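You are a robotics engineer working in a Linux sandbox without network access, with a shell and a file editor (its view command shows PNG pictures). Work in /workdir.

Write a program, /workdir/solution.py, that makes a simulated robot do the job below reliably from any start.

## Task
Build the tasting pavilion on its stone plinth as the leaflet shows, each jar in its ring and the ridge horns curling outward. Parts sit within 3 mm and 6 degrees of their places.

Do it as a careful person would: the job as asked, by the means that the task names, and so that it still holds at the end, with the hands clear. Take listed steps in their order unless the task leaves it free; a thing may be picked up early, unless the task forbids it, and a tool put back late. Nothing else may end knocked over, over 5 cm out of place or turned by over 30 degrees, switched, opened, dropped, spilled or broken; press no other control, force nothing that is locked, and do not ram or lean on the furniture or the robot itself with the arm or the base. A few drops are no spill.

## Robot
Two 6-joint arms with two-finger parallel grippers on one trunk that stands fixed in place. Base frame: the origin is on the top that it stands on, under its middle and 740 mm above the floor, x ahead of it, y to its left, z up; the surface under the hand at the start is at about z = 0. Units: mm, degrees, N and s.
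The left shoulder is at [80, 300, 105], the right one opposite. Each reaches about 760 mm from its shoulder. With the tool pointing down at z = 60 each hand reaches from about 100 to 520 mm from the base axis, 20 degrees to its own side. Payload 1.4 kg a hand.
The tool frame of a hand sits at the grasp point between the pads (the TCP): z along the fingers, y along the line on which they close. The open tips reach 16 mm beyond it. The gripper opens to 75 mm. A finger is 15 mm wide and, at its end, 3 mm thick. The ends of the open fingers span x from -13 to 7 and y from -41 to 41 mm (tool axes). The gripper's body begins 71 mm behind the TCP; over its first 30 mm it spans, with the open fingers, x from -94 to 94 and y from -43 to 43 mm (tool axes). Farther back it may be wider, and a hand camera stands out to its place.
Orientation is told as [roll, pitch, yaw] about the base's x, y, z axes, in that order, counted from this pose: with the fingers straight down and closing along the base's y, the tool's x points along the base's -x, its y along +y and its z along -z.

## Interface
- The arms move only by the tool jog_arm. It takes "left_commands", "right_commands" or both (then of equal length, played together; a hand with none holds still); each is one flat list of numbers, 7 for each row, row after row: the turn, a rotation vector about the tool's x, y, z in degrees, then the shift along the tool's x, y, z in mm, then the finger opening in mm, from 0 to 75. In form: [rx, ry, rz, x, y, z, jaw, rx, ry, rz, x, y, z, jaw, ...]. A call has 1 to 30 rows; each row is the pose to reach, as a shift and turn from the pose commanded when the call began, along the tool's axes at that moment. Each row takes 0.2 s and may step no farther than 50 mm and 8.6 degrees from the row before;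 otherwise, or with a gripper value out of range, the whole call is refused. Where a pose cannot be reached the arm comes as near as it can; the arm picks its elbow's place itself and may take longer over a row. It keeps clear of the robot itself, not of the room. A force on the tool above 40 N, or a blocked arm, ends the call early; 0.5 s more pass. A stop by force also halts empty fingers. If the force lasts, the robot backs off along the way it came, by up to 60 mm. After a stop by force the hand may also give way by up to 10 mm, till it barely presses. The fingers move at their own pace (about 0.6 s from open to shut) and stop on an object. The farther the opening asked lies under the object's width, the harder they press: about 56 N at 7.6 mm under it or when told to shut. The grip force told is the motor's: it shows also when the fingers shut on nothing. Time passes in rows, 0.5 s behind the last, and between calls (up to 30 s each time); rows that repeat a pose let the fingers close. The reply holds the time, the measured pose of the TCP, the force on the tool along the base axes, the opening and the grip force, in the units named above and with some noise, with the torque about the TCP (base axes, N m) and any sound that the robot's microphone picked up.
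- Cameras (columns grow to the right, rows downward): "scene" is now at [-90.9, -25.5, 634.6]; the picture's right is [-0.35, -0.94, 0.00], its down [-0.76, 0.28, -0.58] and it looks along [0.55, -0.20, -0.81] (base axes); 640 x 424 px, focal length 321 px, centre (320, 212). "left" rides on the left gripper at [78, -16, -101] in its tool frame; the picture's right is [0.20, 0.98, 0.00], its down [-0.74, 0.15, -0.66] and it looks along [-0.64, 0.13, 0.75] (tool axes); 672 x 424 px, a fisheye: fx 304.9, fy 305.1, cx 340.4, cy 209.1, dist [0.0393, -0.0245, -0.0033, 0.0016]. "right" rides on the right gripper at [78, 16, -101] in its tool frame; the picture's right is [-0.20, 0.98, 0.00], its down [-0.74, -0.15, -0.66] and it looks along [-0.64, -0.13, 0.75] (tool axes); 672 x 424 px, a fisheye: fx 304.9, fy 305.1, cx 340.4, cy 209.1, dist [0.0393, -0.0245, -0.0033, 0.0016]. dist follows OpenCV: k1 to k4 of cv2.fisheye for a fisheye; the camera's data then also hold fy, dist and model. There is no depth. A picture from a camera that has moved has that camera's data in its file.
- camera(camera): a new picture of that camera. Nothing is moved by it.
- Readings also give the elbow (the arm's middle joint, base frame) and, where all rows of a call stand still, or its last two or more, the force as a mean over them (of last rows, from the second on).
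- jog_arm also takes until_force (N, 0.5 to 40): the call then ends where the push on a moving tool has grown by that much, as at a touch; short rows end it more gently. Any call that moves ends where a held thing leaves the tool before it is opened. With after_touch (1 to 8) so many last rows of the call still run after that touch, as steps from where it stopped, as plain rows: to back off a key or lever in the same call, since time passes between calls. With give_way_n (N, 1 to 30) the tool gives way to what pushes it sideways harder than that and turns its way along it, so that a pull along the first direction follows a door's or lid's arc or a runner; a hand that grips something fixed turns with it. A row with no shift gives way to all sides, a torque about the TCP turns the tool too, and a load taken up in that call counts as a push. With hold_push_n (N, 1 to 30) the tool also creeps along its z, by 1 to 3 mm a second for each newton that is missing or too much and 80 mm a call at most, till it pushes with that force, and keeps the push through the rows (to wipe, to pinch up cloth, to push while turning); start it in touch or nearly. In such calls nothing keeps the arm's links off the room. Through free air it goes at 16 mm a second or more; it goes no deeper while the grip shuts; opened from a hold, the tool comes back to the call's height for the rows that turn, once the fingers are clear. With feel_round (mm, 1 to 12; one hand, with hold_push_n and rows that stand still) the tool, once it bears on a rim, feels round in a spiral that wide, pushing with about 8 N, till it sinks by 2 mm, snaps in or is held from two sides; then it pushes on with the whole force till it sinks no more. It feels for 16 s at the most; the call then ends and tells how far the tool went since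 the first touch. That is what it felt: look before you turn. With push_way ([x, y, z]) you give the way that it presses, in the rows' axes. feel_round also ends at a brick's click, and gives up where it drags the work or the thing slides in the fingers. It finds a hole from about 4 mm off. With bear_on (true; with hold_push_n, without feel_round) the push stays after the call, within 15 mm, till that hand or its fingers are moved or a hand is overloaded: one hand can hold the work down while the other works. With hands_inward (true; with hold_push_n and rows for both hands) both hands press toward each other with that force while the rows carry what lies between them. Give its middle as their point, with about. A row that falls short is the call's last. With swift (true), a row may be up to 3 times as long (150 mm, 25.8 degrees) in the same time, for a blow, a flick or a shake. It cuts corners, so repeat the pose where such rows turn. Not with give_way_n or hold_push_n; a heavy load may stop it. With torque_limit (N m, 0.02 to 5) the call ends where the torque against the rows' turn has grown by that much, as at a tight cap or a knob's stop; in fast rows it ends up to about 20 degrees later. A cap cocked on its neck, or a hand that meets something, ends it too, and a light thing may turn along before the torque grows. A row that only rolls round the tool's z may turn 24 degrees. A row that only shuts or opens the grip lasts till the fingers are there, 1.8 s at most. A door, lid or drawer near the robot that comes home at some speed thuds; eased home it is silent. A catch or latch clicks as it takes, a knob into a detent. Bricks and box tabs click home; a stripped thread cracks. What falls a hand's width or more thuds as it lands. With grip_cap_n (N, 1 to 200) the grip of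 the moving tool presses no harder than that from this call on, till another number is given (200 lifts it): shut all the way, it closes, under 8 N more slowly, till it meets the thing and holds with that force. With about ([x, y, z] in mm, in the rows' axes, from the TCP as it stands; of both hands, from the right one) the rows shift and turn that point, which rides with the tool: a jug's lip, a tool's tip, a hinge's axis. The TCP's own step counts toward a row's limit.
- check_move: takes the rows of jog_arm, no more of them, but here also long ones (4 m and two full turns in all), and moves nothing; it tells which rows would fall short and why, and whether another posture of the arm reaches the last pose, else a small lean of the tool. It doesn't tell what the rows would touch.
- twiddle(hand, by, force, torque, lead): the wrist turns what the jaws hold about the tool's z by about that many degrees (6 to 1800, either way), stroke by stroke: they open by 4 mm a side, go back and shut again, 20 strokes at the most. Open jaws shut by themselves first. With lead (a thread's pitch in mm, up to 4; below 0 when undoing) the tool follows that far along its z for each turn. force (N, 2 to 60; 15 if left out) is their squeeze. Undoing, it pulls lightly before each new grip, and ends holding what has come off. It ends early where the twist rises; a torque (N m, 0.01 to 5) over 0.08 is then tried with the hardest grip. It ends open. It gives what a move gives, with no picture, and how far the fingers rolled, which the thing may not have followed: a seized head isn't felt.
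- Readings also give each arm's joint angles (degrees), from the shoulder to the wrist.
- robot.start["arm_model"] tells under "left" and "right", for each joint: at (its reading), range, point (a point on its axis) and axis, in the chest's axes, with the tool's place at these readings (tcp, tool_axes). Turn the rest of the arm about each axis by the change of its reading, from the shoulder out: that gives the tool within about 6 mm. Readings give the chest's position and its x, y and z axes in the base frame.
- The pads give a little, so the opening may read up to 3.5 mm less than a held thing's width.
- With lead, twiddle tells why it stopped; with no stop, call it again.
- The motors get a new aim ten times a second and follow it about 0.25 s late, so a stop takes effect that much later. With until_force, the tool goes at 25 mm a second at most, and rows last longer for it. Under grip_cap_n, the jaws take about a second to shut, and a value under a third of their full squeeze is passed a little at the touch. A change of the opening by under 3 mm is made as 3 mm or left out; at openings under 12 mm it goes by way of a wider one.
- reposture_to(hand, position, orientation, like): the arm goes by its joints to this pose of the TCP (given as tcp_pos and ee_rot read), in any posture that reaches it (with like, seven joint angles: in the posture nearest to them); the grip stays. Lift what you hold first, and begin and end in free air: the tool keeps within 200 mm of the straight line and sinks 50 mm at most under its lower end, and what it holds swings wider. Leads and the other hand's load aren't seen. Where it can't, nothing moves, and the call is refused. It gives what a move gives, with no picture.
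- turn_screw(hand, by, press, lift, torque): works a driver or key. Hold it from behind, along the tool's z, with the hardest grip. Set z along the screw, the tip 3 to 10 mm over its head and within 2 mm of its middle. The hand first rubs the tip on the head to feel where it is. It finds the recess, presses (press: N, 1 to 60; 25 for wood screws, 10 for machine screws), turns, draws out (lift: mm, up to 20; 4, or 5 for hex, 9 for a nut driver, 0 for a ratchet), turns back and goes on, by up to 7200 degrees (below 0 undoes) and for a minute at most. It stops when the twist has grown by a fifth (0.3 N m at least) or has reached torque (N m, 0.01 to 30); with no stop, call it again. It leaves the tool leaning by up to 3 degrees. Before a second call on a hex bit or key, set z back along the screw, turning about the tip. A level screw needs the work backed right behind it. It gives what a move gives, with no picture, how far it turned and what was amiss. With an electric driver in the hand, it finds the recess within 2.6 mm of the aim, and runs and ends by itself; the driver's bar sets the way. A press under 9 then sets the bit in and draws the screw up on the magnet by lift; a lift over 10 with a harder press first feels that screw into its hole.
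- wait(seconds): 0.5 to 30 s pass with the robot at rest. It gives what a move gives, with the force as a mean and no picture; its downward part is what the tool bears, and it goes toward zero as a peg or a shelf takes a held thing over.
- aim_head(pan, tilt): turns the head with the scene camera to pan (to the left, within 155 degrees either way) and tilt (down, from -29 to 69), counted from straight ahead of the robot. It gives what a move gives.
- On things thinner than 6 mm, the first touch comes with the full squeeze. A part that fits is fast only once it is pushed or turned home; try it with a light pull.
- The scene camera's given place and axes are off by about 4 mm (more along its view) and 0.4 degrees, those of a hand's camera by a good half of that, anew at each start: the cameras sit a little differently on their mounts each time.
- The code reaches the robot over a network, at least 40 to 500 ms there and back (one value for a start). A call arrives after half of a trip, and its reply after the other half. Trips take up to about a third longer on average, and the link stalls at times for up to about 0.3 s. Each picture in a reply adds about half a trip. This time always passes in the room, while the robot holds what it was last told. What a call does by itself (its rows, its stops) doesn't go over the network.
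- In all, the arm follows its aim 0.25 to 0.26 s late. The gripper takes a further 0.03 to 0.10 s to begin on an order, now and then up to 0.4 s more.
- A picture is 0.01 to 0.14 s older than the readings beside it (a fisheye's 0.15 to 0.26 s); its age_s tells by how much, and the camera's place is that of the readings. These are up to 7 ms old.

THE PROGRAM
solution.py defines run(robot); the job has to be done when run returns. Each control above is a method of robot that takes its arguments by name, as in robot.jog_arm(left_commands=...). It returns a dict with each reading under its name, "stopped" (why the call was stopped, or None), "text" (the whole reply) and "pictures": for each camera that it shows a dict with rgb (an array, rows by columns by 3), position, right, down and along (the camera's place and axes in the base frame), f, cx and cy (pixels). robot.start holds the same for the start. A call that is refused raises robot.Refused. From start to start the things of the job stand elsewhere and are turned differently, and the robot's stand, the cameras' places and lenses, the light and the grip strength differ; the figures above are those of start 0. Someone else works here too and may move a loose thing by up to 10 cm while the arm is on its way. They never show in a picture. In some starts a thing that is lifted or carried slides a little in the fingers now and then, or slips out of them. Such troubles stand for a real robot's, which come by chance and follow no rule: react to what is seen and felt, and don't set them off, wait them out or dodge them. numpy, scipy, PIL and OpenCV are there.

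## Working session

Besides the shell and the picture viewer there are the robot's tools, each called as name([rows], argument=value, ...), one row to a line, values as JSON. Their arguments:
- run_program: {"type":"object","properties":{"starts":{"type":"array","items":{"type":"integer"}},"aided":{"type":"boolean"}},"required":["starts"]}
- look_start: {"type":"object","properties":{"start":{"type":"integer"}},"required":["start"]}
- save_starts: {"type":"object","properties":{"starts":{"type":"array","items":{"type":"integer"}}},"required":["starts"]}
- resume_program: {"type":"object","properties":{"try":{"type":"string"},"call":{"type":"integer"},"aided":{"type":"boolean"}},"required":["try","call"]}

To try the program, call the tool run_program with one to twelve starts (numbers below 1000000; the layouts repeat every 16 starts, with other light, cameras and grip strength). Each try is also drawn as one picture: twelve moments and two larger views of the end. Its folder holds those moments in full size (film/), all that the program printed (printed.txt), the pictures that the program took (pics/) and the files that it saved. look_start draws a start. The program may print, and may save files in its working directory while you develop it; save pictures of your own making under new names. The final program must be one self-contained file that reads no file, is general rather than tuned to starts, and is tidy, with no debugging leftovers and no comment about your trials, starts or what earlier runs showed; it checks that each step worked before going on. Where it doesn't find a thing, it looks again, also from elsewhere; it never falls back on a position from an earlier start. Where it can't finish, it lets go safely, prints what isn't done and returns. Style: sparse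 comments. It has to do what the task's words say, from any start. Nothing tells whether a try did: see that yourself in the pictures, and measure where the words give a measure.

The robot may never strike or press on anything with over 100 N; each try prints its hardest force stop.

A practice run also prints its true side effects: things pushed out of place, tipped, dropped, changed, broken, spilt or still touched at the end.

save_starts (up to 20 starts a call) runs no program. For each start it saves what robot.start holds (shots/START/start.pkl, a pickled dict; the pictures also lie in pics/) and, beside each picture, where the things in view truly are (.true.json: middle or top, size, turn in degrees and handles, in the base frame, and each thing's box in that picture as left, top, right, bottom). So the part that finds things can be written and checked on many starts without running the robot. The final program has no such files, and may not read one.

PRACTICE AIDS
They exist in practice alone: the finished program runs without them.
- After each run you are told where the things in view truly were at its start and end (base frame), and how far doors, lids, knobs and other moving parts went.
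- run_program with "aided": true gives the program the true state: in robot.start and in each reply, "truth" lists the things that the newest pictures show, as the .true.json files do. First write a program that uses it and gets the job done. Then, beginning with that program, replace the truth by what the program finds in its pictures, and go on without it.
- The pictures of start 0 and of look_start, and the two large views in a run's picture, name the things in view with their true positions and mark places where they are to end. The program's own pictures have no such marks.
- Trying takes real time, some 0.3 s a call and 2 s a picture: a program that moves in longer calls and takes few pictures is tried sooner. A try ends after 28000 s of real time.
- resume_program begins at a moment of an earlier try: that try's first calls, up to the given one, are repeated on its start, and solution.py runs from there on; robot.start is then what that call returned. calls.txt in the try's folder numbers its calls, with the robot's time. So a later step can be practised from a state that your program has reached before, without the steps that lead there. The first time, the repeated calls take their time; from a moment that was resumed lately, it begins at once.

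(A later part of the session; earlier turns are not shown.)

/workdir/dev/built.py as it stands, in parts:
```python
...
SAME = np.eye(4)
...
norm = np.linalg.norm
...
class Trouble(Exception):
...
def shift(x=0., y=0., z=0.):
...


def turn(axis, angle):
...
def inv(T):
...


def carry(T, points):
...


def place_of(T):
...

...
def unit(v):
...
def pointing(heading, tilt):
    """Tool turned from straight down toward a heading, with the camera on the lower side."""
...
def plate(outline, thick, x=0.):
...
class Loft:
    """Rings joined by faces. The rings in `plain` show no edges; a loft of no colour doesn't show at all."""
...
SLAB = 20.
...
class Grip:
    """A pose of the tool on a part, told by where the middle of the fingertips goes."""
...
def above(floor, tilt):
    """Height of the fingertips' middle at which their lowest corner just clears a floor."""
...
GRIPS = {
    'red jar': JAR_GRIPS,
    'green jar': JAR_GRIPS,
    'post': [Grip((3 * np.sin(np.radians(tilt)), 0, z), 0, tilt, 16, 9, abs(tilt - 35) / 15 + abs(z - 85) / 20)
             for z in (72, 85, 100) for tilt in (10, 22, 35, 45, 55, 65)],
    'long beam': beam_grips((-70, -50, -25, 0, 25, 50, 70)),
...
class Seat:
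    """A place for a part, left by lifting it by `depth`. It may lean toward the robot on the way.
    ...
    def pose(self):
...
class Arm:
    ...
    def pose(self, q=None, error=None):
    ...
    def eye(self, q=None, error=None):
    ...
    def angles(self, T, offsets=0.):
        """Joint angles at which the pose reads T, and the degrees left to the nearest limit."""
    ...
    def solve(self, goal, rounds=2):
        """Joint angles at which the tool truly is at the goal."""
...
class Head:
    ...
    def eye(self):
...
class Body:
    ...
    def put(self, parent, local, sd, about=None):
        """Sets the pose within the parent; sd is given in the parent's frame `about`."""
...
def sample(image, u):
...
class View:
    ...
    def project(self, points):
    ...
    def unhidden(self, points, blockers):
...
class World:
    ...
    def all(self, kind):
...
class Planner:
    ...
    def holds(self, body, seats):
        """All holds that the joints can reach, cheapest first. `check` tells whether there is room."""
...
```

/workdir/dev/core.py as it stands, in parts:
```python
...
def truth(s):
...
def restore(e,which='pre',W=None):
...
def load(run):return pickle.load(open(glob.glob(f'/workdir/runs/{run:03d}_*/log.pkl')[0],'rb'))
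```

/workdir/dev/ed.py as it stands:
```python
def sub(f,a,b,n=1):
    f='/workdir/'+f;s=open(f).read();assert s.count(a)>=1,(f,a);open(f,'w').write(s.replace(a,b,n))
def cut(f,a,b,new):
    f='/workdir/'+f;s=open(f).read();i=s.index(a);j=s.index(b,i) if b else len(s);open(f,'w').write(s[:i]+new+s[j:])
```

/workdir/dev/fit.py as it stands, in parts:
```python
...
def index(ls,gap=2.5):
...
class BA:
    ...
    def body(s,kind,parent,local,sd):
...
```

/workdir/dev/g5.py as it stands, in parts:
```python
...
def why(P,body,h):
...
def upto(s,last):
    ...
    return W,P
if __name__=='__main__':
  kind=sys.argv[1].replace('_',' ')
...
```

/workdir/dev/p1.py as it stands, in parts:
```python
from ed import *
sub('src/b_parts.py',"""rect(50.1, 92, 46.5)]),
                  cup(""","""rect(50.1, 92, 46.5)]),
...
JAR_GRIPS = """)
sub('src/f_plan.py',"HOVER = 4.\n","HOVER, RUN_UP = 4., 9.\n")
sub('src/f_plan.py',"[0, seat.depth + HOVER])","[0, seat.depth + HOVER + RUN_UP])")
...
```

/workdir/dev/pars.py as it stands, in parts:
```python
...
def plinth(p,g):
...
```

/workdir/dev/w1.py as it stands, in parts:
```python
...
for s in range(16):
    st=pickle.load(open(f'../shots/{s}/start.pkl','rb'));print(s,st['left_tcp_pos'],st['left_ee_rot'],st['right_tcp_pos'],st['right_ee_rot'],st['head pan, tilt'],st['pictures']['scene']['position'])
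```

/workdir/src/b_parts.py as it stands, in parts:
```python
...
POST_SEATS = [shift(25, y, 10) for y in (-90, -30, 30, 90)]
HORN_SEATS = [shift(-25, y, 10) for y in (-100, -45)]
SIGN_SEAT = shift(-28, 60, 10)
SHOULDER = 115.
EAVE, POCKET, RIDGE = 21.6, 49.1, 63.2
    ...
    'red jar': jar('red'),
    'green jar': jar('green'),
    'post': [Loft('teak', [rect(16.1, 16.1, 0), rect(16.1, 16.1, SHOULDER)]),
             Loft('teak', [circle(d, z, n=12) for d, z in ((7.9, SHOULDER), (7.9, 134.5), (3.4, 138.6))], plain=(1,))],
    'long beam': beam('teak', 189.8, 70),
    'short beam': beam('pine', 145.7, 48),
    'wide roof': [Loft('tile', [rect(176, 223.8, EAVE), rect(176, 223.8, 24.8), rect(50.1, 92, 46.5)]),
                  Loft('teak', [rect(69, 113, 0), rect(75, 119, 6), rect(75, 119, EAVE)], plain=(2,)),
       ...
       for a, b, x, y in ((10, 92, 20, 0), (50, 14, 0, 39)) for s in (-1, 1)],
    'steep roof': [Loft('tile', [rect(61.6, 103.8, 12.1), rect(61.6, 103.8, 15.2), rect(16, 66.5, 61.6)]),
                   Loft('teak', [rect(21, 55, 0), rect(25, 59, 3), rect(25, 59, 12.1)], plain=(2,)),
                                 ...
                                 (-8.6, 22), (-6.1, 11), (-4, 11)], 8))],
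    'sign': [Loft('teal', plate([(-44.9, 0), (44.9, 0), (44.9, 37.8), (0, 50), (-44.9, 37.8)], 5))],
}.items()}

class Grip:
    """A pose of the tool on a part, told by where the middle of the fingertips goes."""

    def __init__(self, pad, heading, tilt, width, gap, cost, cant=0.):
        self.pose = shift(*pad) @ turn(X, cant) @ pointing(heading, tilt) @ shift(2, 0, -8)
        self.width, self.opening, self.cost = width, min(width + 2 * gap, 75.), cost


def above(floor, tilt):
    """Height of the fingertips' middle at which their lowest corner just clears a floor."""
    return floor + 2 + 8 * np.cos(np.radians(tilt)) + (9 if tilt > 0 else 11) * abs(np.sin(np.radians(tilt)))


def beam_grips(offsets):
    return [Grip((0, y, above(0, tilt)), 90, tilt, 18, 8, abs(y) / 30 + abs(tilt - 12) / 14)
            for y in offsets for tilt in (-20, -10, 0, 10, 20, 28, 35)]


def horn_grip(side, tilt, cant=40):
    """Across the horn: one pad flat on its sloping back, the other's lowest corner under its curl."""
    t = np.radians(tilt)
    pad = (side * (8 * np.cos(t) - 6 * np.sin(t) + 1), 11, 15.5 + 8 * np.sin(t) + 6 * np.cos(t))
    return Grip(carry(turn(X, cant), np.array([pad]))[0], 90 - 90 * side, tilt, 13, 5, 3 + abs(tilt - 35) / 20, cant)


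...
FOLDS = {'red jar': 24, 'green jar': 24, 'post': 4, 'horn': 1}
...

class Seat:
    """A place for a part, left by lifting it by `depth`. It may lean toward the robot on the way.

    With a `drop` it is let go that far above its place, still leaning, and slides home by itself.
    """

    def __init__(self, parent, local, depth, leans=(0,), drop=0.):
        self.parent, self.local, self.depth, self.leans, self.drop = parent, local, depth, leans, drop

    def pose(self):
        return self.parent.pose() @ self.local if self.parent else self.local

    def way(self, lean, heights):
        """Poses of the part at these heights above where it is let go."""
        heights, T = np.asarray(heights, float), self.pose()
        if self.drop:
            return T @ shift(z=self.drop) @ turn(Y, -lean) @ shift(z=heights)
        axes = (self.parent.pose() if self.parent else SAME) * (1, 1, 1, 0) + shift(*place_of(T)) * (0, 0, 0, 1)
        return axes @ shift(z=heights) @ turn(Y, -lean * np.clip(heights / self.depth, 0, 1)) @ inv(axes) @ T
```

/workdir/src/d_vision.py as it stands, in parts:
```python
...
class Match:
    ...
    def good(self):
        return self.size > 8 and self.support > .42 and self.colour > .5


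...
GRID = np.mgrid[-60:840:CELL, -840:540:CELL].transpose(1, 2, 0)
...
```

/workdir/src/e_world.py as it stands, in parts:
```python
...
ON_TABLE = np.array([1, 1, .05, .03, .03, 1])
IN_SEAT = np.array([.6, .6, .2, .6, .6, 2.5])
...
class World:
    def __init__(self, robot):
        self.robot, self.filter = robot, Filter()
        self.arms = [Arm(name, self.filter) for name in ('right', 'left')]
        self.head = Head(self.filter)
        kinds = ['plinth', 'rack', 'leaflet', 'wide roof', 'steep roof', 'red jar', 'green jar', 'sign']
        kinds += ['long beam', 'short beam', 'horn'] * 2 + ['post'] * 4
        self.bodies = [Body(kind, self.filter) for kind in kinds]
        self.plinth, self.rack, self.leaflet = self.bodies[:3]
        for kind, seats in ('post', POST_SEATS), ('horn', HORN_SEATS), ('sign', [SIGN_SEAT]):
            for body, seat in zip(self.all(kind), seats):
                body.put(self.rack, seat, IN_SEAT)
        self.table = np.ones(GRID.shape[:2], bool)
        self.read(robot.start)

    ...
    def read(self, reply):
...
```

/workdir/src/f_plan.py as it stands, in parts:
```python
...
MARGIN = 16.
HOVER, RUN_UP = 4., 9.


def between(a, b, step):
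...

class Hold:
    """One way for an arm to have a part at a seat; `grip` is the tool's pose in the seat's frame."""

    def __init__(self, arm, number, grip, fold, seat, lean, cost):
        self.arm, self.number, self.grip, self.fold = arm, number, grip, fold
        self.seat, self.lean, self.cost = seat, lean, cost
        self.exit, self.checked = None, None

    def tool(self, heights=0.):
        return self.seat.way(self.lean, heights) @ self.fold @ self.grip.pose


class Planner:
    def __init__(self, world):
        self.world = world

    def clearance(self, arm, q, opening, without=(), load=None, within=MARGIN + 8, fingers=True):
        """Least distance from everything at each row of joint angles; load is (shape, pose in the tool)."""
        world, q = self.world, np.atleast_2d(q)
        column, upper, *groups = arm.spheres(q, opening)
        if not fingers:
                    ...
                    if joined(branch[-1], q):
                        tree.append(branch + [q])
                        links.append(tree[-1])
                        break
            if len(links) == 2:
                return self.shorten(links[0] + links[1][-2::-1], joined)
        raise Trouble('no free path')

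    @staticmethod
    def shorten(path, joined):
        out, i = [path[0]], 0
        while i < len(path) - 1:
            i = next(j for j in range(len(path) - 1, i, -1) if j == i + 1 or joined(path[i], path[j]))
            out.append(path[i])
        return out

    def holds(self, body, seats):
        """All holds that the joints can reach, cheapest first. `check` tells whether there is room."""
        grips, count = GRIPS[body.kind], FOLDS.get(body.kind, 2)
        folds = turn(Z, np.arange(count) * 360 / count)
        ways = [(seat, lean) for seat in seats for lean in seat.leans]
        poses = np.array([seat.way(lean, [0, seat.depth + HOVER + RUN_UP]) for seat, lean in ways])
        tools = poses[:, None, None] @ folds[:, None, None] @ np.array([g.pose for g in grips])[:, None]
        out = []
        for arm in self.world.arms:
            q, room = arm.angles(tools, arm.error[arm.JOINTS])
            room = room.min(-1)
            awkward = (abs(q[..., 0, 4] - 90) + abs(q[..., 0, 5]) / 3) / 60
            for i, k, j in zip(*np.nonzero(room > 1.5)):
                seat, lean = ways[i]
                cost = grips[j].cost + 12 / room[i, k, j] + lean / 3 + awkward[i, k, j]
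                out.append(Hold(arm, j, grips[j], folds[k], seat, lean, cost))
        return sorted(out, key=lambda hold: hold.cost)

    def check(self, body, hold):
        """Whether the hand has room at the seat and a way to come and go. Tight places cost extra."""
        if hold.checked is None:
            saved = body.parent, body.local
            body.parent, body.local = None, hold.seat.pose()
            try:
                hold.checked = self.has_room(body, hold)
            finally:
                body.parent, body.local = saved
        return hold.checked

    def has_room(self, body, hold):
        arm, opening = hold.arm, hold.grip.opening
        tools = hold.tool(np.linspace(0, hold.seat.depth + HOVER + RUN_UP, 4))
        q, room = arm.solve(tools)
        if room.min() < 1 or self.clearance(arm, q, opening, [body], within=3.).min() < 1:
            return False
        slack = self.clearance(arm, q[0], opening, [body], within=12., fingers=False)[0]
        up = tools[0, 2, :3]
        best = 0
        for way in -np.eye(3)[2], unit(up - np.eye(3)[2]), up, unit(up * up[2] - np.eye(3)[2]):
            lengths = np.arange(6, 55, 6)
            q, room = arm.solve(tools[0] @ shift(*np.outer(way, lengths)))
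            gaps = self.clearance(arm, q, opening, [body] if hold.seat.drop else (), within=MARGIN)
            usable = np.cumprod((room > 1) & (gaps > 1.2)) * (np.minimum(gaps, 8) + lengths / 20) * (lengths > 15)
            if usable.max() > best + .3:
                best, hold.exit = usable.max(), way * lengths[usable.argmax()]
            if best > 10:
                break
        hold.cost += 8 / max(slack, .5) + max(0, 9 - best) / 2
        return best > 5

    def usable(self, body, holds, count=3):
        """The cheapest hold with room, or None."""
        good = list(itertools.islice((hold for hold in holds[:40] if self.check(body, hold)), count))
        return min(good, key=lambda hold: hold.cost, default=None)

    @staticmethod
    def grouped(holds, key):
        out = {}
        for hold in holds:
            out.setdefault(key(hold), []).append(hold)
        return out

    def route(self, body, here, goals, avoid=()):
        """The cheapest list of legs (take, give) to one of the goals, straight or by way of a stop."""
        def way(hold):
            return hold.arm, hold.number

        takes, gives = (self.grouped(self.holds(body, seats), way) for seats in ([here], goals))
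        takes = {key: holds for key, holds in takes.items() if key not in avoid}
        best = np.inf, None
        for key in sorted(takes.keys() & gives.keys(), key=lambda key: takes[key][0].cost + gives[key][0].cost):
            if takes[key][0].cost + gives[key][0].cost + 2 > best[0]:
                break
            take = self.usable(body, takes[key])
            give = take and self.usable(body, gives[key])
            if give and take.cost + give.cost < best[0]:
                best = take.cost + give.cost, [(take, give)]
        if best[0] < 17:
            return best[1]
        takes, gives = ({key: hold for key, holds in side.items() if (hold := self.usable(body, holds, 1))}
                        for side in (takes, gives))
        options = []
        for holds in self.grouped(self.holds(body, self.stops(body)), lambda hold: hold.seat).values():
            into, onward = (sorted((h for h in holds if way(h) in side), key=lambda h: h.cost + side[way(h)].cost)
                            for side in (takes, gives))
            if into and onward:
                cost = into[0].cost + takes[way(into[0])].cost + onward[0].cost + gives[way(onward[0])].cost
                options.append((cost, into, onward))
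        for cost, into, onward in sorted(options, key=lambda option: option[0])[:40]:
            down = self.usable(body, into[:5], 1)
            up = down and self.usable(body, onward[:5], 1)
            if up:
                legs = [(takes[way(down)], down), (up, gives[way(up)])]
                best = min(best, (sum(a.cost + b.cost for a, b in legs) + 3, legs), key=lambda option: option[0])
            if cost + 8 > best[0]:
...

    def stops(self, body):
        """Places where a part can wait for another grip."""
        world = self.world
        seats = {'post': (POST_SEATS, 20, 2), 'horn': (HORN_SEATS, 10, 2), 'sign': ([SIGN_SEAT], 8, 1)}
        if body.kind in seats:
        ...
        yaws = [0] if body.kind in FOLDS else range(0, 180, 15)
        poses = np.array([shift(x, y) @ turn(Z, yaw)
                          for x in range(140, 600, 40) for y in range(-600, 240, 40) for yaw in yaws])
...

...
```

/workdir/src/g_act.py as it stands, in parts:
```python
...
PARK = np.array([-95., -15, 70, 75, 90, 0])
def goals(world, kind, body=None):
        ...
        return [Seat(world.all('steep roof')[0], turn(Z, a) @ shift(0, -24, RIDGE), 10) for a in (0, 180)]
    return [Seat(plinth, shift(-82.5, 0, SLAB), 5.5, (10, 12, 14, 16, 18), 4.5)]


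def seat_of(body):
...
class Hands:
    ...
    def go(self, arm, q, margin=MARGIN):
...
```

View /workdir/v/b.png

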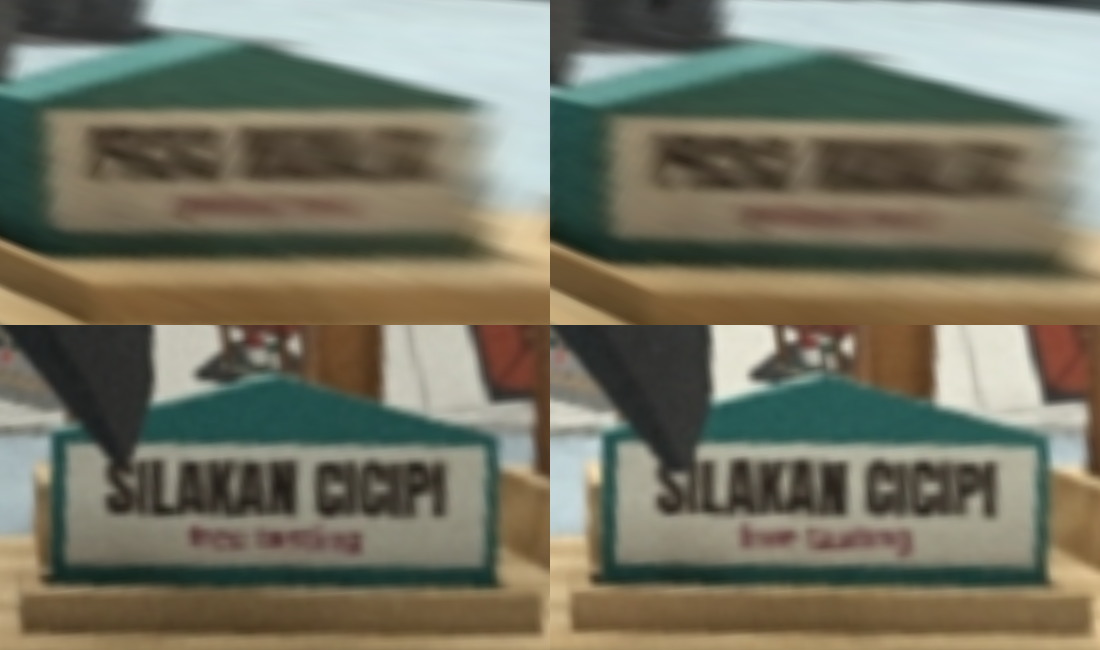

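```bash
cd /workdir/dev; cat > g8.py <<'E'
from g5 import *
import built
TIL=(-60,-50,-40,-30,-15,0,15,28,40,50)
built.GRIPS['sign'][:]=[Grip((0, y, above(22, tilt)), 90, tilt, 5, 6, 0) for y in (-32,0,32) for tilt in TIL]
for s in map(int,sys.argv[1:]):
    W,P=upto(s,'sign');b=W.all('sign')[0]
    nm=lambda h:f"{h.arm.name[0]}{(-32,0,32)[h.number//10]}/{TIL[h.number%10]}{'f'*int(h.fold[0,0]<0)}"
    for lean in (0,10,18):
        g=Seat(W.plinth, shift(-82.5, 0, SLAB), 8, (lean,), 2)
        print(s,' lean',lean,' '.join(nm(h)+':'+why(P,b,h).split()[-2] for h in sorted(P.holds(b,[g]),key=lambda h:(h.arm.name,h.number))))
c=[]
for run in (7,8,10):
    L=load(run)
    for i,e in enumerate(L):
        if 'post' not in e or e['cam']=='scene':continue
        W,v=restore(e,'post');T=W.leaflet.pose();p=carry(T,np.array([[-96,-200,0],[-96,200,0],[42,-200,265],[42,200,265.],[-30,0,130]]))
        c.append((v.unhidden(p,v.blockers).sum()-norm(p[-1]-place_of(v.pose))/500,run,i,v,T))
c.sort(key=lambda t:-t[0]);s,run,i,v,T=c[0]
g=np.mgrid[1:0:-1/800,215:-215:-.37]
Pn=np.dstack([-96.5+138.5*g[0],g[1],265*g[0]])
cv2.imwrite('../v/b.png',np.ascontiguousarray(sample(v.rgb,v.project(carry(T,Pn)))[...,::-1]).astype(np.uint8))
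E
python g8.py 0 2 | cut -c1-900; ls ../v | head -50
```

```text
0  lean 0 l-32/40f:c-27.6/-27.6 l-32/50f:c-28.0/-28.0 l0/50f:c-28.0/-28.0 l32/50f:c-28.0/-28.0 r-32/-60:c-15.2/-15.2 r-32/-60f:c-15.2/-15.2 r-32/-50:c-25.6/-25.6 r-32/-50f:c-25.6/-25.6 r-32/-40f:c-29.0/-29.0 r-32/-40:c-29.0/-29.0 r-32/-30f:c-28.0/-28.0 r-32/-30:c-28.0/-28.0 r-32/-15:c-28.0/-28.0 r-32/-15f:c-28.0/-28.0 r-32/0:c-39.4/-39.4 r-32/0f:c-39.4/-39.4 r-32/15:c-24.5/-24.5 r-32/15f:c-24.5/-24.5 r0/-60:c-12.1/-12.1 r0/-60f:c-12.0/-12.0 r0/-50:c-11.9/-11.9 r0/-50f:c-11.9/-11.9 r0/-40:c-24.6/-24.6 r0/-40f:c-24.6/-24.6 r0/-30:c-28.0/-28.0 r0/-30f:c-28.0/-28.0 r0/-15:c-28.0/-28.0 r0/-15f:c-28.0/-28.0 r0/0:c-28.0/-28.0 r0/0f:c-28.0/-28.0 r0/15:c-36.7/-36.7 r0/15f:c-36.7/-36.7 r0/28:c-23.1/-23.1 r0/28f:c-23.1/-23.1 r32/-50:c-9.0/-9.0 r32/-50f:c-10.3/-10.3 r32/-40:c-11.9/-11.9 r32/-40f:c-11.9/-11.9 r32/-30f:c-24.5/-24.5 r32/-30:c-24.5/-24.5 r32/-15:c-28.0/-28.0 r32/-15f:c-28.0/-28.0 r32/0:
0  lean 10 l-32/40f:c-15.6/-15.6 l-32/50f:c-15.1/-15.1 l0/40f:c-15.6/-15.6 l0/50f:c-15.1/-15.1 l32/50f:c-15.1/-15.1 r-32/-60:c-13.3/-13.3 r-32/-60f:c-13.3/-13.3 r-32/-50:c-8.9/-8.9 r-32/-50f:c-8.9/-8.9 r-32/-40:c-10.5/-10.5 r-32/-40f:c-10.5/-10.5 r-32/-30:c-21.0/-21.0 r-32/-30f:c-21.0/-21.0 r-32/-15:c-15.9/-15.9 r-32/-15f:c-15.9/-15.9 r-32/0:c-13.7/-13.7 r-32/0f:c-13.7/-13.7 r-32/15:c-15.4/-15.4 r-32/15f:c-15.4/-15.4 r0/-60f:c-8.6/-8.6 r0/-60:c-10.8/-10.8 r0/-50:c-7.7/-7.7 r0/-50f:c-7.7/-7.7 r0/-40:c-10.3/-10.3 r0/-40f:c-10.3/-10.3 r0/-30:c-12.8/-12.8 r0/-30f:c-12.8/-12.8 r0/-15:c-15.9/-15.9 r0/-15f:c-15.9/-15.9 r0/0:c-13.7/-13.7 r0/0f:c-13.7/-13.7 r0/15:c-15.4/-15.4 r0/15f:c-15.4/-15.4 r0/28:c-14.7/-14.7 r0/28f:c-14.7/-14.7 r32/-60:c-12.7/-12.7 r32/-60f:c-2.0/1.1 r32/-50:c0.8/0.8 r32/-50f:c0.8/0.8 r32/-40:c-10.3/-10.3 r32/-40f:c-10.3/-10.3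 r32/-30:c-12.8/-12.8 r32/-30f:c-12.8/-12.8 r32/
0  lean 18 l-32/40f:c-1.0/-1.0 l-32/50f:c-1.3/-1.3 l0/40f:c-4.1/-4.1 l0/50f:c-1.3/-1.3 l32/50f:c-1.3/-1.3 r-32/-60:c-11.1/-11.1 r-32/-60f:c-11.1/-11.1 r-32/-50:c-1.3/-1.3 r-32/-50f:c-1.3/-1.3 r-32/-40:c-7.8/-7.8 r-32/-40f:c-7.8/-7.8 r-32/-30:c-18.4/-18.4 r-32/-30f:c-18.4/-18.4 r-32/-15:c-1.0/-1.0 r-32/-15f:c-1.0/-1.0 r-32/0:c-0.4/-0.4 r-32/0f:c-0.4/-0.4 r-32/15:c-0.6/-0.6 r-32/15f:c-0.6/-0.6 r0/-60:c-13.9/-13.9 r0/-60f:c-9.6/-9.6 r0/-50:c-2.0/-2.0 r0/-50f:c0.4/0.4 r0/-40:c-1.1/-1.1 r0/-40f:c-1.1/-1.1 r0/-30:c-0.6/-0.6 r0/-30f:c-0.6/-0.6 r0/-15:c-1.0/-1.0 r0/-15f:c-1.0/-1.0 r0/0:c-0.4/-0.4 r0/0f:c-0.4/-0.4 r0/15:c-0.6/-0.6 r0/15f:c-0.6/-0.6 r32/-60:c-16.0/-16.0 r32/-60f:c-2.7/-2.0 r32/-50:c-2.4/-2.4 r32/-50f:c0.4/0.4 r32/-40:c-1.1/-1.1 r32/-40f:c-1.1/-1.1 r32/-30:c-0.6/-0.6 r32/-30f:c-0.6/-0.6 r32/-15:c-1.0/-1.0 r32/-15f:c-1.0/-1.0 r32/0:c-0.4/-0.4 r32/0f:c-0.4/-0.4 r32/15:c-0.6/-0.6 r32/
2  lean 0 l-32/15f:c-24.2/-24.2 l-32/28f:c-23.1/-23.1 l-32/40f:c-27.6/-27.6 l-32/50f:c-28.0/-28.0 l0/28f:c-23.1/-23.1 l0/40f:c-27.6/-27.6 l0/50f:c-28.0/-28.0 l32/28f:c-23.1/-23.1 l32/40f:c-27.6/-27.6 l32/50f:c-28.0/-28.0 r-32/-60f:c-15.2/-15.2 r-32/-50f:c-25.6/-25.6 r-32/-40f:c-33.4/-33.4 r-32/-40:c-29.0/-29.0 r-32/-30f:c-28.0/-28.0 r-32/-30:c-28.0/-28.0 r-32/-15:c-28.0/-28.0 r-32/-15f:c-40.3/-40.3 r-32/0:c-28.0/-28.0 r-32/15:c-27.9/-27.9 r-32/28:c-23.1/-23.1 r-32/40:c-27.6/-27.6 r-32/50:c-28.0/-28.0 r0/-60f:c-12.0/-12.0 r0/-50f:c-11.9/-11.9 r0/-40f:c-24.6/-24.6 r0/-40:c-24.6/-24.6 r0/-30f:c-28.0/-28.0 r0/-30:c-28.0/-28.0 r0/-15:c-28.0/-28.0 r0/-15f:c-28.0/-28.0 r0/0:c-28.0/-28.0 r0/0f:c-35.4/-35.4 r0/15:c-24.2/-24.2 r0/28:c-27.8/-27.8 r0/40:c-27.6/-27.6 r0/50:c-28.0/-28.0 r32/-60f:c-6.7/-6.7 r32/-50f:c-10.3/-10.3 r32/-40f:c-11.9/-11.9 r32/-30f:c-24.5/-24.5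 r32/-30:c-24.5/-24.5 r32/-15:c
2  lean 10 l-32/15f:c-15.4/-15.4 l-32/28f:c-14.7/-14.7 l-32/40f:c-15.6/-15.6 l-32/50f:c-15.1/-15.1 l0/28f:c-14.7/-14.7 l0/40f:c-15.6/-15.6 l0/50f:c-15.1/-15.1 l32/28f:c-14.7/-14.7 l32/40f:c-15.6/-15.6 l32/50f:c-15.1/-15.1 r-32/-60f:c-13.3/-13.3 r-32/-50f:c-11.7/-11.7 r-32/-50:c-8.9/-8.9 r-32/-40f:c-30.3/-30.3 r-32/-40:c-10.3/-10.3 r-32/-30:c-23.0/-23.0 r-32/-30f:c-12.8/-12.8 r-32/-15:c-15.9/-15.9 r-32/-15f:c-15.9/-15.9 r-32/0:c-13.7/-13.7 r-32/15:c-15.4/-15.4 r-32/28:c-14.7/-14.7 r-32/40:c-15.6/-15.6 r-32/50:c-15.1/-15.1 r0/-60f:c-8.6/-8.6 r0/-50f:c-7.7/-7.7 r0/-40f:c-10.3/-10.3 r0/-40:c-10.3/-10.3 r0/-30f:c-12.8/-12.8 r0/-30:c-12.8/-12.8 r0/-15:c-15.9/-15.9 r0/-15f:c-15.9/-15.9 r0/0:c-13.7/-13.7 r0/0f:c-13.7/-13.7 r0/15:c-15.4/-15.4 r0/28:c-14.7/-14.7 r0/40:c-15.6/-15.6 r0/50:c-15.1/-15.1 r32/-60f:c-2.0/1.1 r32/-50f:c0.8/0.8 r32/-40f:c-10.3/-10.3 r32/-40:c-10.3/-10.3 r32/-30f:c-12.8/-12
2  lean 18 l-32/15f:c-0.6/-0.6 l-32/28f:c-1.3/-1.3 l-32/40f:c-1.0/-1.0 l-32/50f:c-1.3/-1.3 l0/15f:c-5.2/-5.2 l0/28f:c-1.3/-1.3 l0/40f:c-1.0/-1.0 l0/50f:c-1.3/-1.3 l32/28f:c-1.3/-1.3 l32/40f:c-1.0/-1.0 l32/50f:c-1.3/-1.3 r-32/-60f:c-11.1/-11.1 r-32/-50f:c-10.6/-10.6 r-32/-50:c-1.3/-1.3 r-32/-40:c-3.2/-3.2 r-32/-40f:c-28.1/-28.1 r-32/-30:c-6.7/-6.7 r-32/-30f:c-0.6/-0.6 r-32/-15:c-1.0/-1.0 r-32/-15f:c-1.0/-1.0 r-32/0:c-0.4/-0.4 r-32/15:c-0.6/-0.6 r-32/28:c-1.3/-1.3 r-32/40:c-1.0/-1.0 r0/-60f:c-9.6/-9.6 r0/-50f:c0.4/0.4 r0/-40f:c-1.1/-1.1 r0/-40:c-1.1/-1.1 r0/-30:c-0.6/-0.6 r0/-30f:c-5.5/-5.5 r0/-15:c-1.0/-1.0 r0/-15f:c-1.0/-1.0 r0/0:c-0.4/-0.4 r0/15:c-0.6/-0.6 r0/28:c-1.3/-1.3 r0/40:c-1.0/-1.0 r0/50:c-1.3/-1.3 r32/-60f:c-2.7/-2.0 r32/-50f:c0.4/0.4 r32/-40f:c-1.1/-1.1 r32/-40:c-1.1/-1.1 r32/-30f:c-0.6/-0.6 r32/-30:c-0.6/-0.6 r32/-15:c-1.0/-1.0 r32/-15f:c-1.0/-1.0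 r32/0:c-0.4/-0.4 r32/0f:c-0.
a.png
b.png
left.png
right.png
```

View /workdir/v/b.png

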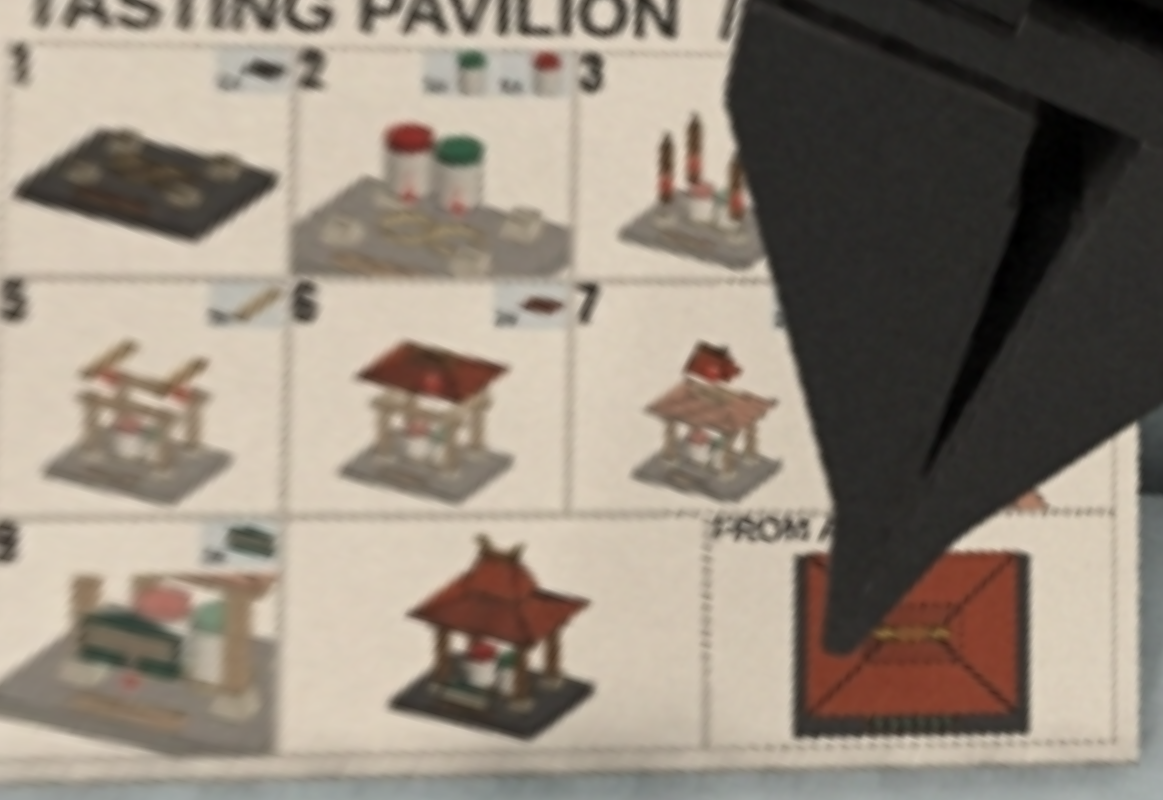

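```bash
cd /workdir/dev; cat > p2.py <<'E'
from ed import *
# ---- parts
sub('src/b_parts.py',"(-44.9, 37.8)], 5))],","(-44.9, 37.8)], 5)),\n             Loft('paper', plate([(-42, 11), (42, 11), (42, 36), (-42, 36)], 5.2), solid=False)],")
sub('src/b_parts.py',"11, 15.5 + 8","11, 17.3 + 8")
cut('src/b_parts.py',"class Grip:","def above",'''class Grip:
    """A pose of the tool on a part."""

    def __init__(self, pose, width, opening, cost=0.):
        self.pose, self.width, self.opening, self.cost = pose, width, opening, cost


PADS = shift(-2, 0, 8)


def pinch(pad, heading, tilt, width, gap, cost, cant=0.):
    """A grip told by where the middle of the fingertips goes."""
    pose = shift(*pad) @ turn(X, cant) @ pointing(heading, tilt) @ inv(PADS)
    return Grip(pose, width, min(width + 2 * gap, 75.), cost)


''')
s=open('/workdir/src/b_parts.py').read();i=s.index('def above')
s=s[:i]+s[i:].replace('Grip(','pinch(');open('/workdir/src/b_parts.py','w').write(s)
cut('src/b_parts.py',"    'sign': [pinch","}\n#","""    'sign': [pinch((0, y, above(26 - abs(y) / 5, tilt)), 90, tilt, 5, 7, abs(tilt - 10) / 20 + abs(y) / 25)
             for y in (-24, 0, 24) for tilt in (-45, -30, -15, 0, 15, 28, 40, 50)],
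""")
cut('src/b_parts.py',"class Seat:",None,'''class Seat:
    """A place for a part, left by lifting it by `depth`. It may lean toward the robot on the way."""

    def __init__(self, parent, local, depth, leans=(0,)):
        self.parent, self.local, self.depth, self.leans = parent, local, depth, leans

    def pose(self):
        return self.parent.pose() @ self.local if self.parent else self.local

    def way(self, lean, heights):
        """Poses of the part at these heights above where it is let go."""
        heights, T = np.asarray(heights, float), self.pose()
        axes = (self.parent.pose() if self.parent else SAME) * (1, 1, 1, 0) + shift(*place_of(T)) * (0, 0, 0, 1)
        return axes @ shift(z=heights) @ turn(Y, -lean * np.clip(heights / self.depth, 0, 1)) @ inv(axes) @ T

    def last(self, lean, tool, opening):
        """Where the open hand is before it draws back; `tool` is its pose on the part."""
        return self.pose() @ tool


class Slot(Seat):
    """The eave leaves no room for an upright hand: the part goes in leaning, then a finger sets it upright."""

    def way(self, lean, heights):
        return self.pose() @ shift(.9, 0, 10 - self.depth) @ turn(Y, -lean) @ shift(z=heights)

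    def last(self, lean, tool, opening):
        tips = carry(tool, np.array([[-6, 0, 14], [6, 0, 14]]))[:, 2].min()
        lean = lean + 11
        across = opening / 2 * np.cos(np.radians(lean)) - 2.5
        return self.pose() @ shift(across, 0, tips + 5) @ turn(Y, -lean) @ shift(z=-tips) @ tool
''')
sub('src/d_vision.py',"self.size > 8 and self.support > .42 and self.colour > .5","self.size > 8 and self.support > .42 and self.colour > max(.25, 1.5 - 2 * self.support)")
# ---- planner
cut('src/f_plan.py',"class Hold:","class Planner",'''class Hold:
    """One way for an arm to have a part at a seat. `exit` is the shift that takes the open hand clear."""

    def __init__(self, arm, grip, fold, seat, lean, cost):
        self.arm, self.grip, self.fold = arm, grip, fold
        self.seat, self.lean, self.cost = seat, lean, cost
        self.exit = None

    def tool(self, heights=0.):
        return self.seat.way(self.lean, heights) @ self.fold @ self.grip.pose

    def last(self):
        return self.seat.last(self.lean, self.fold @ self.grip.pose, self.grip.opening)

    def clear(self, share=1.):
        return self.last() @ shift(*self.exit * share)


''')
cut('src/f_plan.py',"    def holds(self","    def stops(self",'''    @staticmethod
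    def holds(body, seats, hands):
        """For each seat and each (arm, grip) in `hands`, the holds that the joints can reach, cheapest first."""
        count = FOLDS.get(body.kind, 2)
        folds = turn(Z, np.arange(count) * 360 / count)
        ways = [(k, lean) for k, seat in enumerate(seats) for lean in seat.leans]
        poses = np.array([seats[k].way(lean, [0, seats[k].depth + HOVER + RUN_UP]) for k, lean in ways])
        out = {}
        for j, (arm, grip) in enumerate(hands):
            q, room = arm.angles(poses[:, None] @ folds[:, None] @ grip.pose, arm.error[arm.JOINTS])
            room = room.min(-1)
            awkward = (abs(q[..., 0, 4] - 90) + abs(q[..., 0, 5]) / 3) / 60
            for i, f in zip(*np.nonzero(room > 1.5)):
                k, lean = ways[i]
                cost = grip.cost + 12 / room[i, f] + (lean - seats[k].leans[0]) / 3 + awkward[i, f]
                out.setdefault((k, j), []).append(Hold(arm, grip, folds[f], seats[k], lean, cost))
        return {key: sorted(holds, key=lambda hold: hold.cost) for key, holds in out.items()}

    def check(self, body, hold):
        """Adds to the cost where the hand has little room at the seat or on its way out."""
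        saved = body.parent, body.local
        body.parent, body.local = None, hold.seat.pose()
        hold.exit = np.zeros(3)
        hold.cost += self.tightness(body, hold)
        body.parent, body.local = saved

    def tightness(self, body, hold):
        arm, opening, last = hold.arm, hold.grip.opening, hold.last()
        q, room = arm.solve(np.array([last, *hold.tool(np.linspace(0, hold.seat.depth + HOVER + RUN_UP, 4))]))
        if room.min() < 1 or self.clearance(arm, q, opening, [body], within=3.).min() < 1:
            return np.inf
        slack = self.clearance(arm, q[:2], opening, [body], within=12., fingers=False).min()
        up, back, lengths, best = last[2, :3], -np.eye(3)[2], np.arange(6, 55, 6), 0
        for way in back, unit(up + back), up, unit(up * up[2] + back):
            q, room = arm.solve(last @ shift(*np.outer(way, lengths)))
            gaps = self.clearance(arm, q, opening, within=MARGIN)
            usable = np.cumprod((room > 1) & (gaps > 1.2)) * (np.minimum(gaps, 8) + lengths / 20) * (lengths > 15)
            if usable.max() > best + .3:
                best, hold.exit = usable.max(), way * lengths[usable.argmax()]
            if best > 10:
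                break
        return 8 / max(slack, .5) + max(0, 9 - best) / 2 if best > 5 else np.inf

    def route(self, body, here, goal, avoid=()):
        """The cheapest holds (take, give, take, give, ...) that lead to the goal, straight or by way of stops.

        Of a part that is in a hand already, the first take is None.
        """
        hands = [(arm, grip) for arm in self.world.arms for grip in GRIPS[body.kind]]
        if isinstance(body.parent, Arm):
            hands.append((body.parent, body.grip))
        best = None
        for stops in [], None:
            seats = [goal] + [here] * (here is not None) + (self.stops(body) if stops is None else [])
            holds = self.holds(body, seats, hands)
            for j, hand in enumerate(hands):
                if here is not None and hand in avoid:
                    holds.pop((1, j), None)
            best = self.cheapest(body, holds, (len(seats), len(hands)), here is None, best)
            if best and best[0] < 20:
                break
        if best is None:
            raise Trouble(f'no way to bring the {body.kind} to its place')
        return best[1]

    def cheapest(self, body, holds, size, held, best):
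        """Checks the holds of the cheapest chain until one stands. Seat 0 is the goal, seat 1 the start."""
        cost = np.full(size, np.inf)
        for key, options in holds.items():
            cost[key] = options[0].cost
        for _ in range(1500):
            togo = [np.r_[0, np.full(size[0] - 1, np.inf)]]
            for _ in range(3):
                onward = (cost + togo[-1][:, None]).min(0)
                togo.append(np.minimum(togo[-1], (cost + onward).min(1) + LEG))
            total = onward[-1] if held else togo[-1][1]
            if total >= (best[0] if best else np.inf):
                break
            keys, seat = [], None if held else 1
            for ahead in togo[-2::-1]:
                if seat != 0:
                    hand = size[1] - 1 if seat is None else (cost[seat] + (cost + ahead[:, None]).min(0)).argmin()
                    keys += [(seat, hand), ((cost[:, hand] + ahead).argmin(), hand)]
                    seat = keys[-1][0]
            fresh = [key for key in keys if key in holds and holds[key][0].exit is None]
            if not fresh:
                return total, [holds[key][0] if key in holds else None for key in keys]
            key = min(fresh, key=lambda key: key[0])
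            holds[key][0].cost -= .5
            self.check(body, holds[key][0])
            holds[key].sort(key=lambda hold: hold.cost)
            cost[key] = holds[key][0].cost
        return best

''')
sub('src/f_plan.py',"HOVER, RUN_UP = 4., 9.\n","HOVER, RUN_UP = 4., 9.\nLEG = 3.\n")
cut('src/f_plan.py',"        seats = {'post': (POST_SEATS","        poses = np.array([shift(x, y)",'''        if body.kind in RACKED and body.kind != 'horn':
            places, depth = RACKED[body.kind]
            taken = [place_of(b.local) for b in world.bodies if b.parent is world.rack and b is not body]
            return [Seat(world.rack, T, depth) for T in places if all(norm(place_of(T) - p) > 10 for p in taken)]
        yaws = range(0, 360 // FOLDS.get(body.kind, 2), 15)
''')
sub('src/b_parts.py',"SHOULDER = 115.","RACKED = {'post': (POST_SEATS, 20), 'horn': (HORN_SEATS, 11), 'sign': ([SIGN_SEAT], 8)}\nSHOULDER = 115.")
sub('src/e_world.py',"for kind, seats in ('post', POST_SEATS), ('horn', HORN_SEATS), ('sign', [SIGN_SEAT]):","for kind, (seats, _) in RACKED.items():")
sub('src/g_act.py',"    return [Seat(plinth, shift(-82.5, 0, SLAB), 5.5, (10, 12, 14, 16, 18), 4.5)]","    return [Slot(plinth, shift(-82.4, 0, SLAB), 5, (16, 18, 20, 22))]")
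E
python p2.py; cat > u6.py <<'E'
from core import *
class R:pass
LEAF={0:(651,0,2),1:(655,-25,0),2:(655,60,0),3:(600,-20,0),4:(648,75,-4),5:(666,72,0),6:(617,168,0),7:(663,-30,-2),8:(648,-54,1),9:(600,45,2),10:(660,69,0),11:(485,132,-2),12:(660,60,0),13:(657,-45,0),14:(609,117,0),15:(660,60,0)}
def setup(s):
    r=R();r.start=pickle.load(open(f'../shots/{s}/start.pkl','rb'));W=World(r);used=[]
    for k,T in truth(s):
        b=[b for b in W.all(k) if b not in used][0];used.append(b)
        if not b.parent:b.put(None,T,ON_TABLE)
    if s in(6,11):W.plinth.put(None,shift(307,-200) if s==6 else shift(257,-250),ON_TABLE)
    W.leaflet.put(None,shift(*LEAF[s][:2])@turn(Z,LEAF[s][2]),ON_TABLE)
    W.table[:]=(GRID[...,1]<300)&(GRID[...,1]>-720)&(GRID[...,0]<680)
    for a in W.arms:a.q=PARK*(-a.side,1,1,1,1,1)
    return W
def desc(h,b):
    return f'{h.arm.name[0]}{GRIPS[b.kind].index(h.grip)}:{h.cost:.0f}'+(f'l{h.lean}' if h.lean else '')
KINDS=('red jar','green jar','post','long beam','short beam','wide roof','steep roof','horn','sign')
if __name__=='__main__':
  for s in map(int,sys.argv[2:]):
    W=setup(s);P=Planner(W);out=[];t0=time.time()
    for kind in KINDS:
        todo=W.all(kind);G=goals(W,kind)
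        for b,g in zip(todo,G):
            t=time.time()
            try:
              if sys.argv[1]=='all' or kind.split()[0] in sys.argv[1]:
                legs=P.route(b,seat_of(b),g);out.append(f'{kind}: '+' '.join(desc(h,b) for h in legs)+f' ({time.time()-t:.0f}s)'*(time.time()-t>2))
            except Trouble as e:out.append(f'{kind}: FAIL')
            b.put(g.parent,g.local,IN_SEAT)
    print(s,round(time.time()-t0),'; '.join(out),flush=True)
E
cat > all6.sh <<'E'
export OMP_NUM_THREADS=1
python -c "import core"; (python u6.py $1 0 1 2 3 4 5 6 7 & (sleep 1; python u6.py $1 8 9 10 11 12 13 14 15); wait) 2>&1 | sort -n
E
bash all6.sh steep,horn,sign
```

```text
0 2 steep roof: r2:1 r2:1; horn: l5:1 l5:1 r11:5 r11:6; horn: r1:1 r1:1 r16:5 r16:6; sign: r12:1 r12:5l22
1 2 steep roof: r1:0 r1:2; horn: l6:1 l6:2 r11:4 r11:5; horn: l5:0 l5:2 l17:5 l17:8; sign: r12:1 r12:4l22
2 1 steep roof: r2:2 r2:2; horn: l6:2 l6:2 r10:4 r10:5; horn: l5:1 l5:1 l15:4 l15:5; sign: r12:1 r12:4l22
3 1 steep roof: r2:1 r2:1; horn: FAIL; horn: FAIL; sign: FAIL
4 3 steep roof: r1:2 r1:2; horn: r1:1 r1:1 r11:4 r11:5; horn: l5:1 l5:2 l17:6 l17:8; sign: r12:1 r12:4l22
5 4 steep roof: r5:2 r5:2 r2:1 r2:2 (2s); horn: r1:1 r1:1 r10:4 r10:5; horn: l5:1 l5:1 l15:4 l15:5; sign: r12:1 r12:4l22
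6 1 steep roof: r2:1 r2:2; horn: l6:1 l6:2 r10:4 r10:5; horn: l5:0 l5:1 l15:5 l15:5; sign: r12:1 r12:4l22
7 1 steep roof: r1:1 r1:1; horn: l5:1 l5:1 r11:5 r11:6; horn: r1:1 r1:1 r16:5 r16:6; sign: r12:1 r12:5l22
8 9 steep roof: r6:3 r6:2 r2:1 r2:2 (8s); horn: r1:1 r1:1 r10:4 r10:5; horn: l5:1 l5:1 l15:4 l15:5; sign: r12:2 r12:4l22
9 2 steep roof: r2:2 r2:2; horn: r1:1 r1:1 r10:4 r10:5; horn: l5:1 l5:1 l15:5 l15:4; sign: l15:5 l15:6l22
10 7 steep roof: r6:3 r6:2 r2:1 r2:2 (5s); horn: l5:1 l5:1 r10:4 r10:4; horn: l5:1 l5:1 l15:5 l15:4; sign: l13:3 l13:5l22
11 4 steep roof: r5:2 r5:2 r2:1 r2:2 (3s); horn: l5:1 l5:1 r11:6 r11:7; horn: FAIL; sign: l7:5 l7:6l22
12 2 steep roof: r3:2 r3:2; horn: r1:1 r1:1 r10:4 r10:5; horn: l5:1 l5:1 l15:5 l15:5; sign: r12:1 r12:4l22
13 2 steep roof: r3:2 r3:1; horn: l5:1 l5:1 r11:5 r11:6; horn: r1:1 r1:1 r16:5 r16:6; sign: r12:1 r12:5l22
14 1 steep roof: r3:2 r3:2; horn: l5:1 l5:1 r10:4 r10:5; horn: l5:1 l5:2 l15:4 l15:4; sign: l15:4 l15:6l22
15 2 steep roof: FAIL; horn: l5:1 l5:1 r10:4 r10:5; horn: l5:1 l5:1 l15:5 l15:5; sign: r14:2 r14:7l22
```

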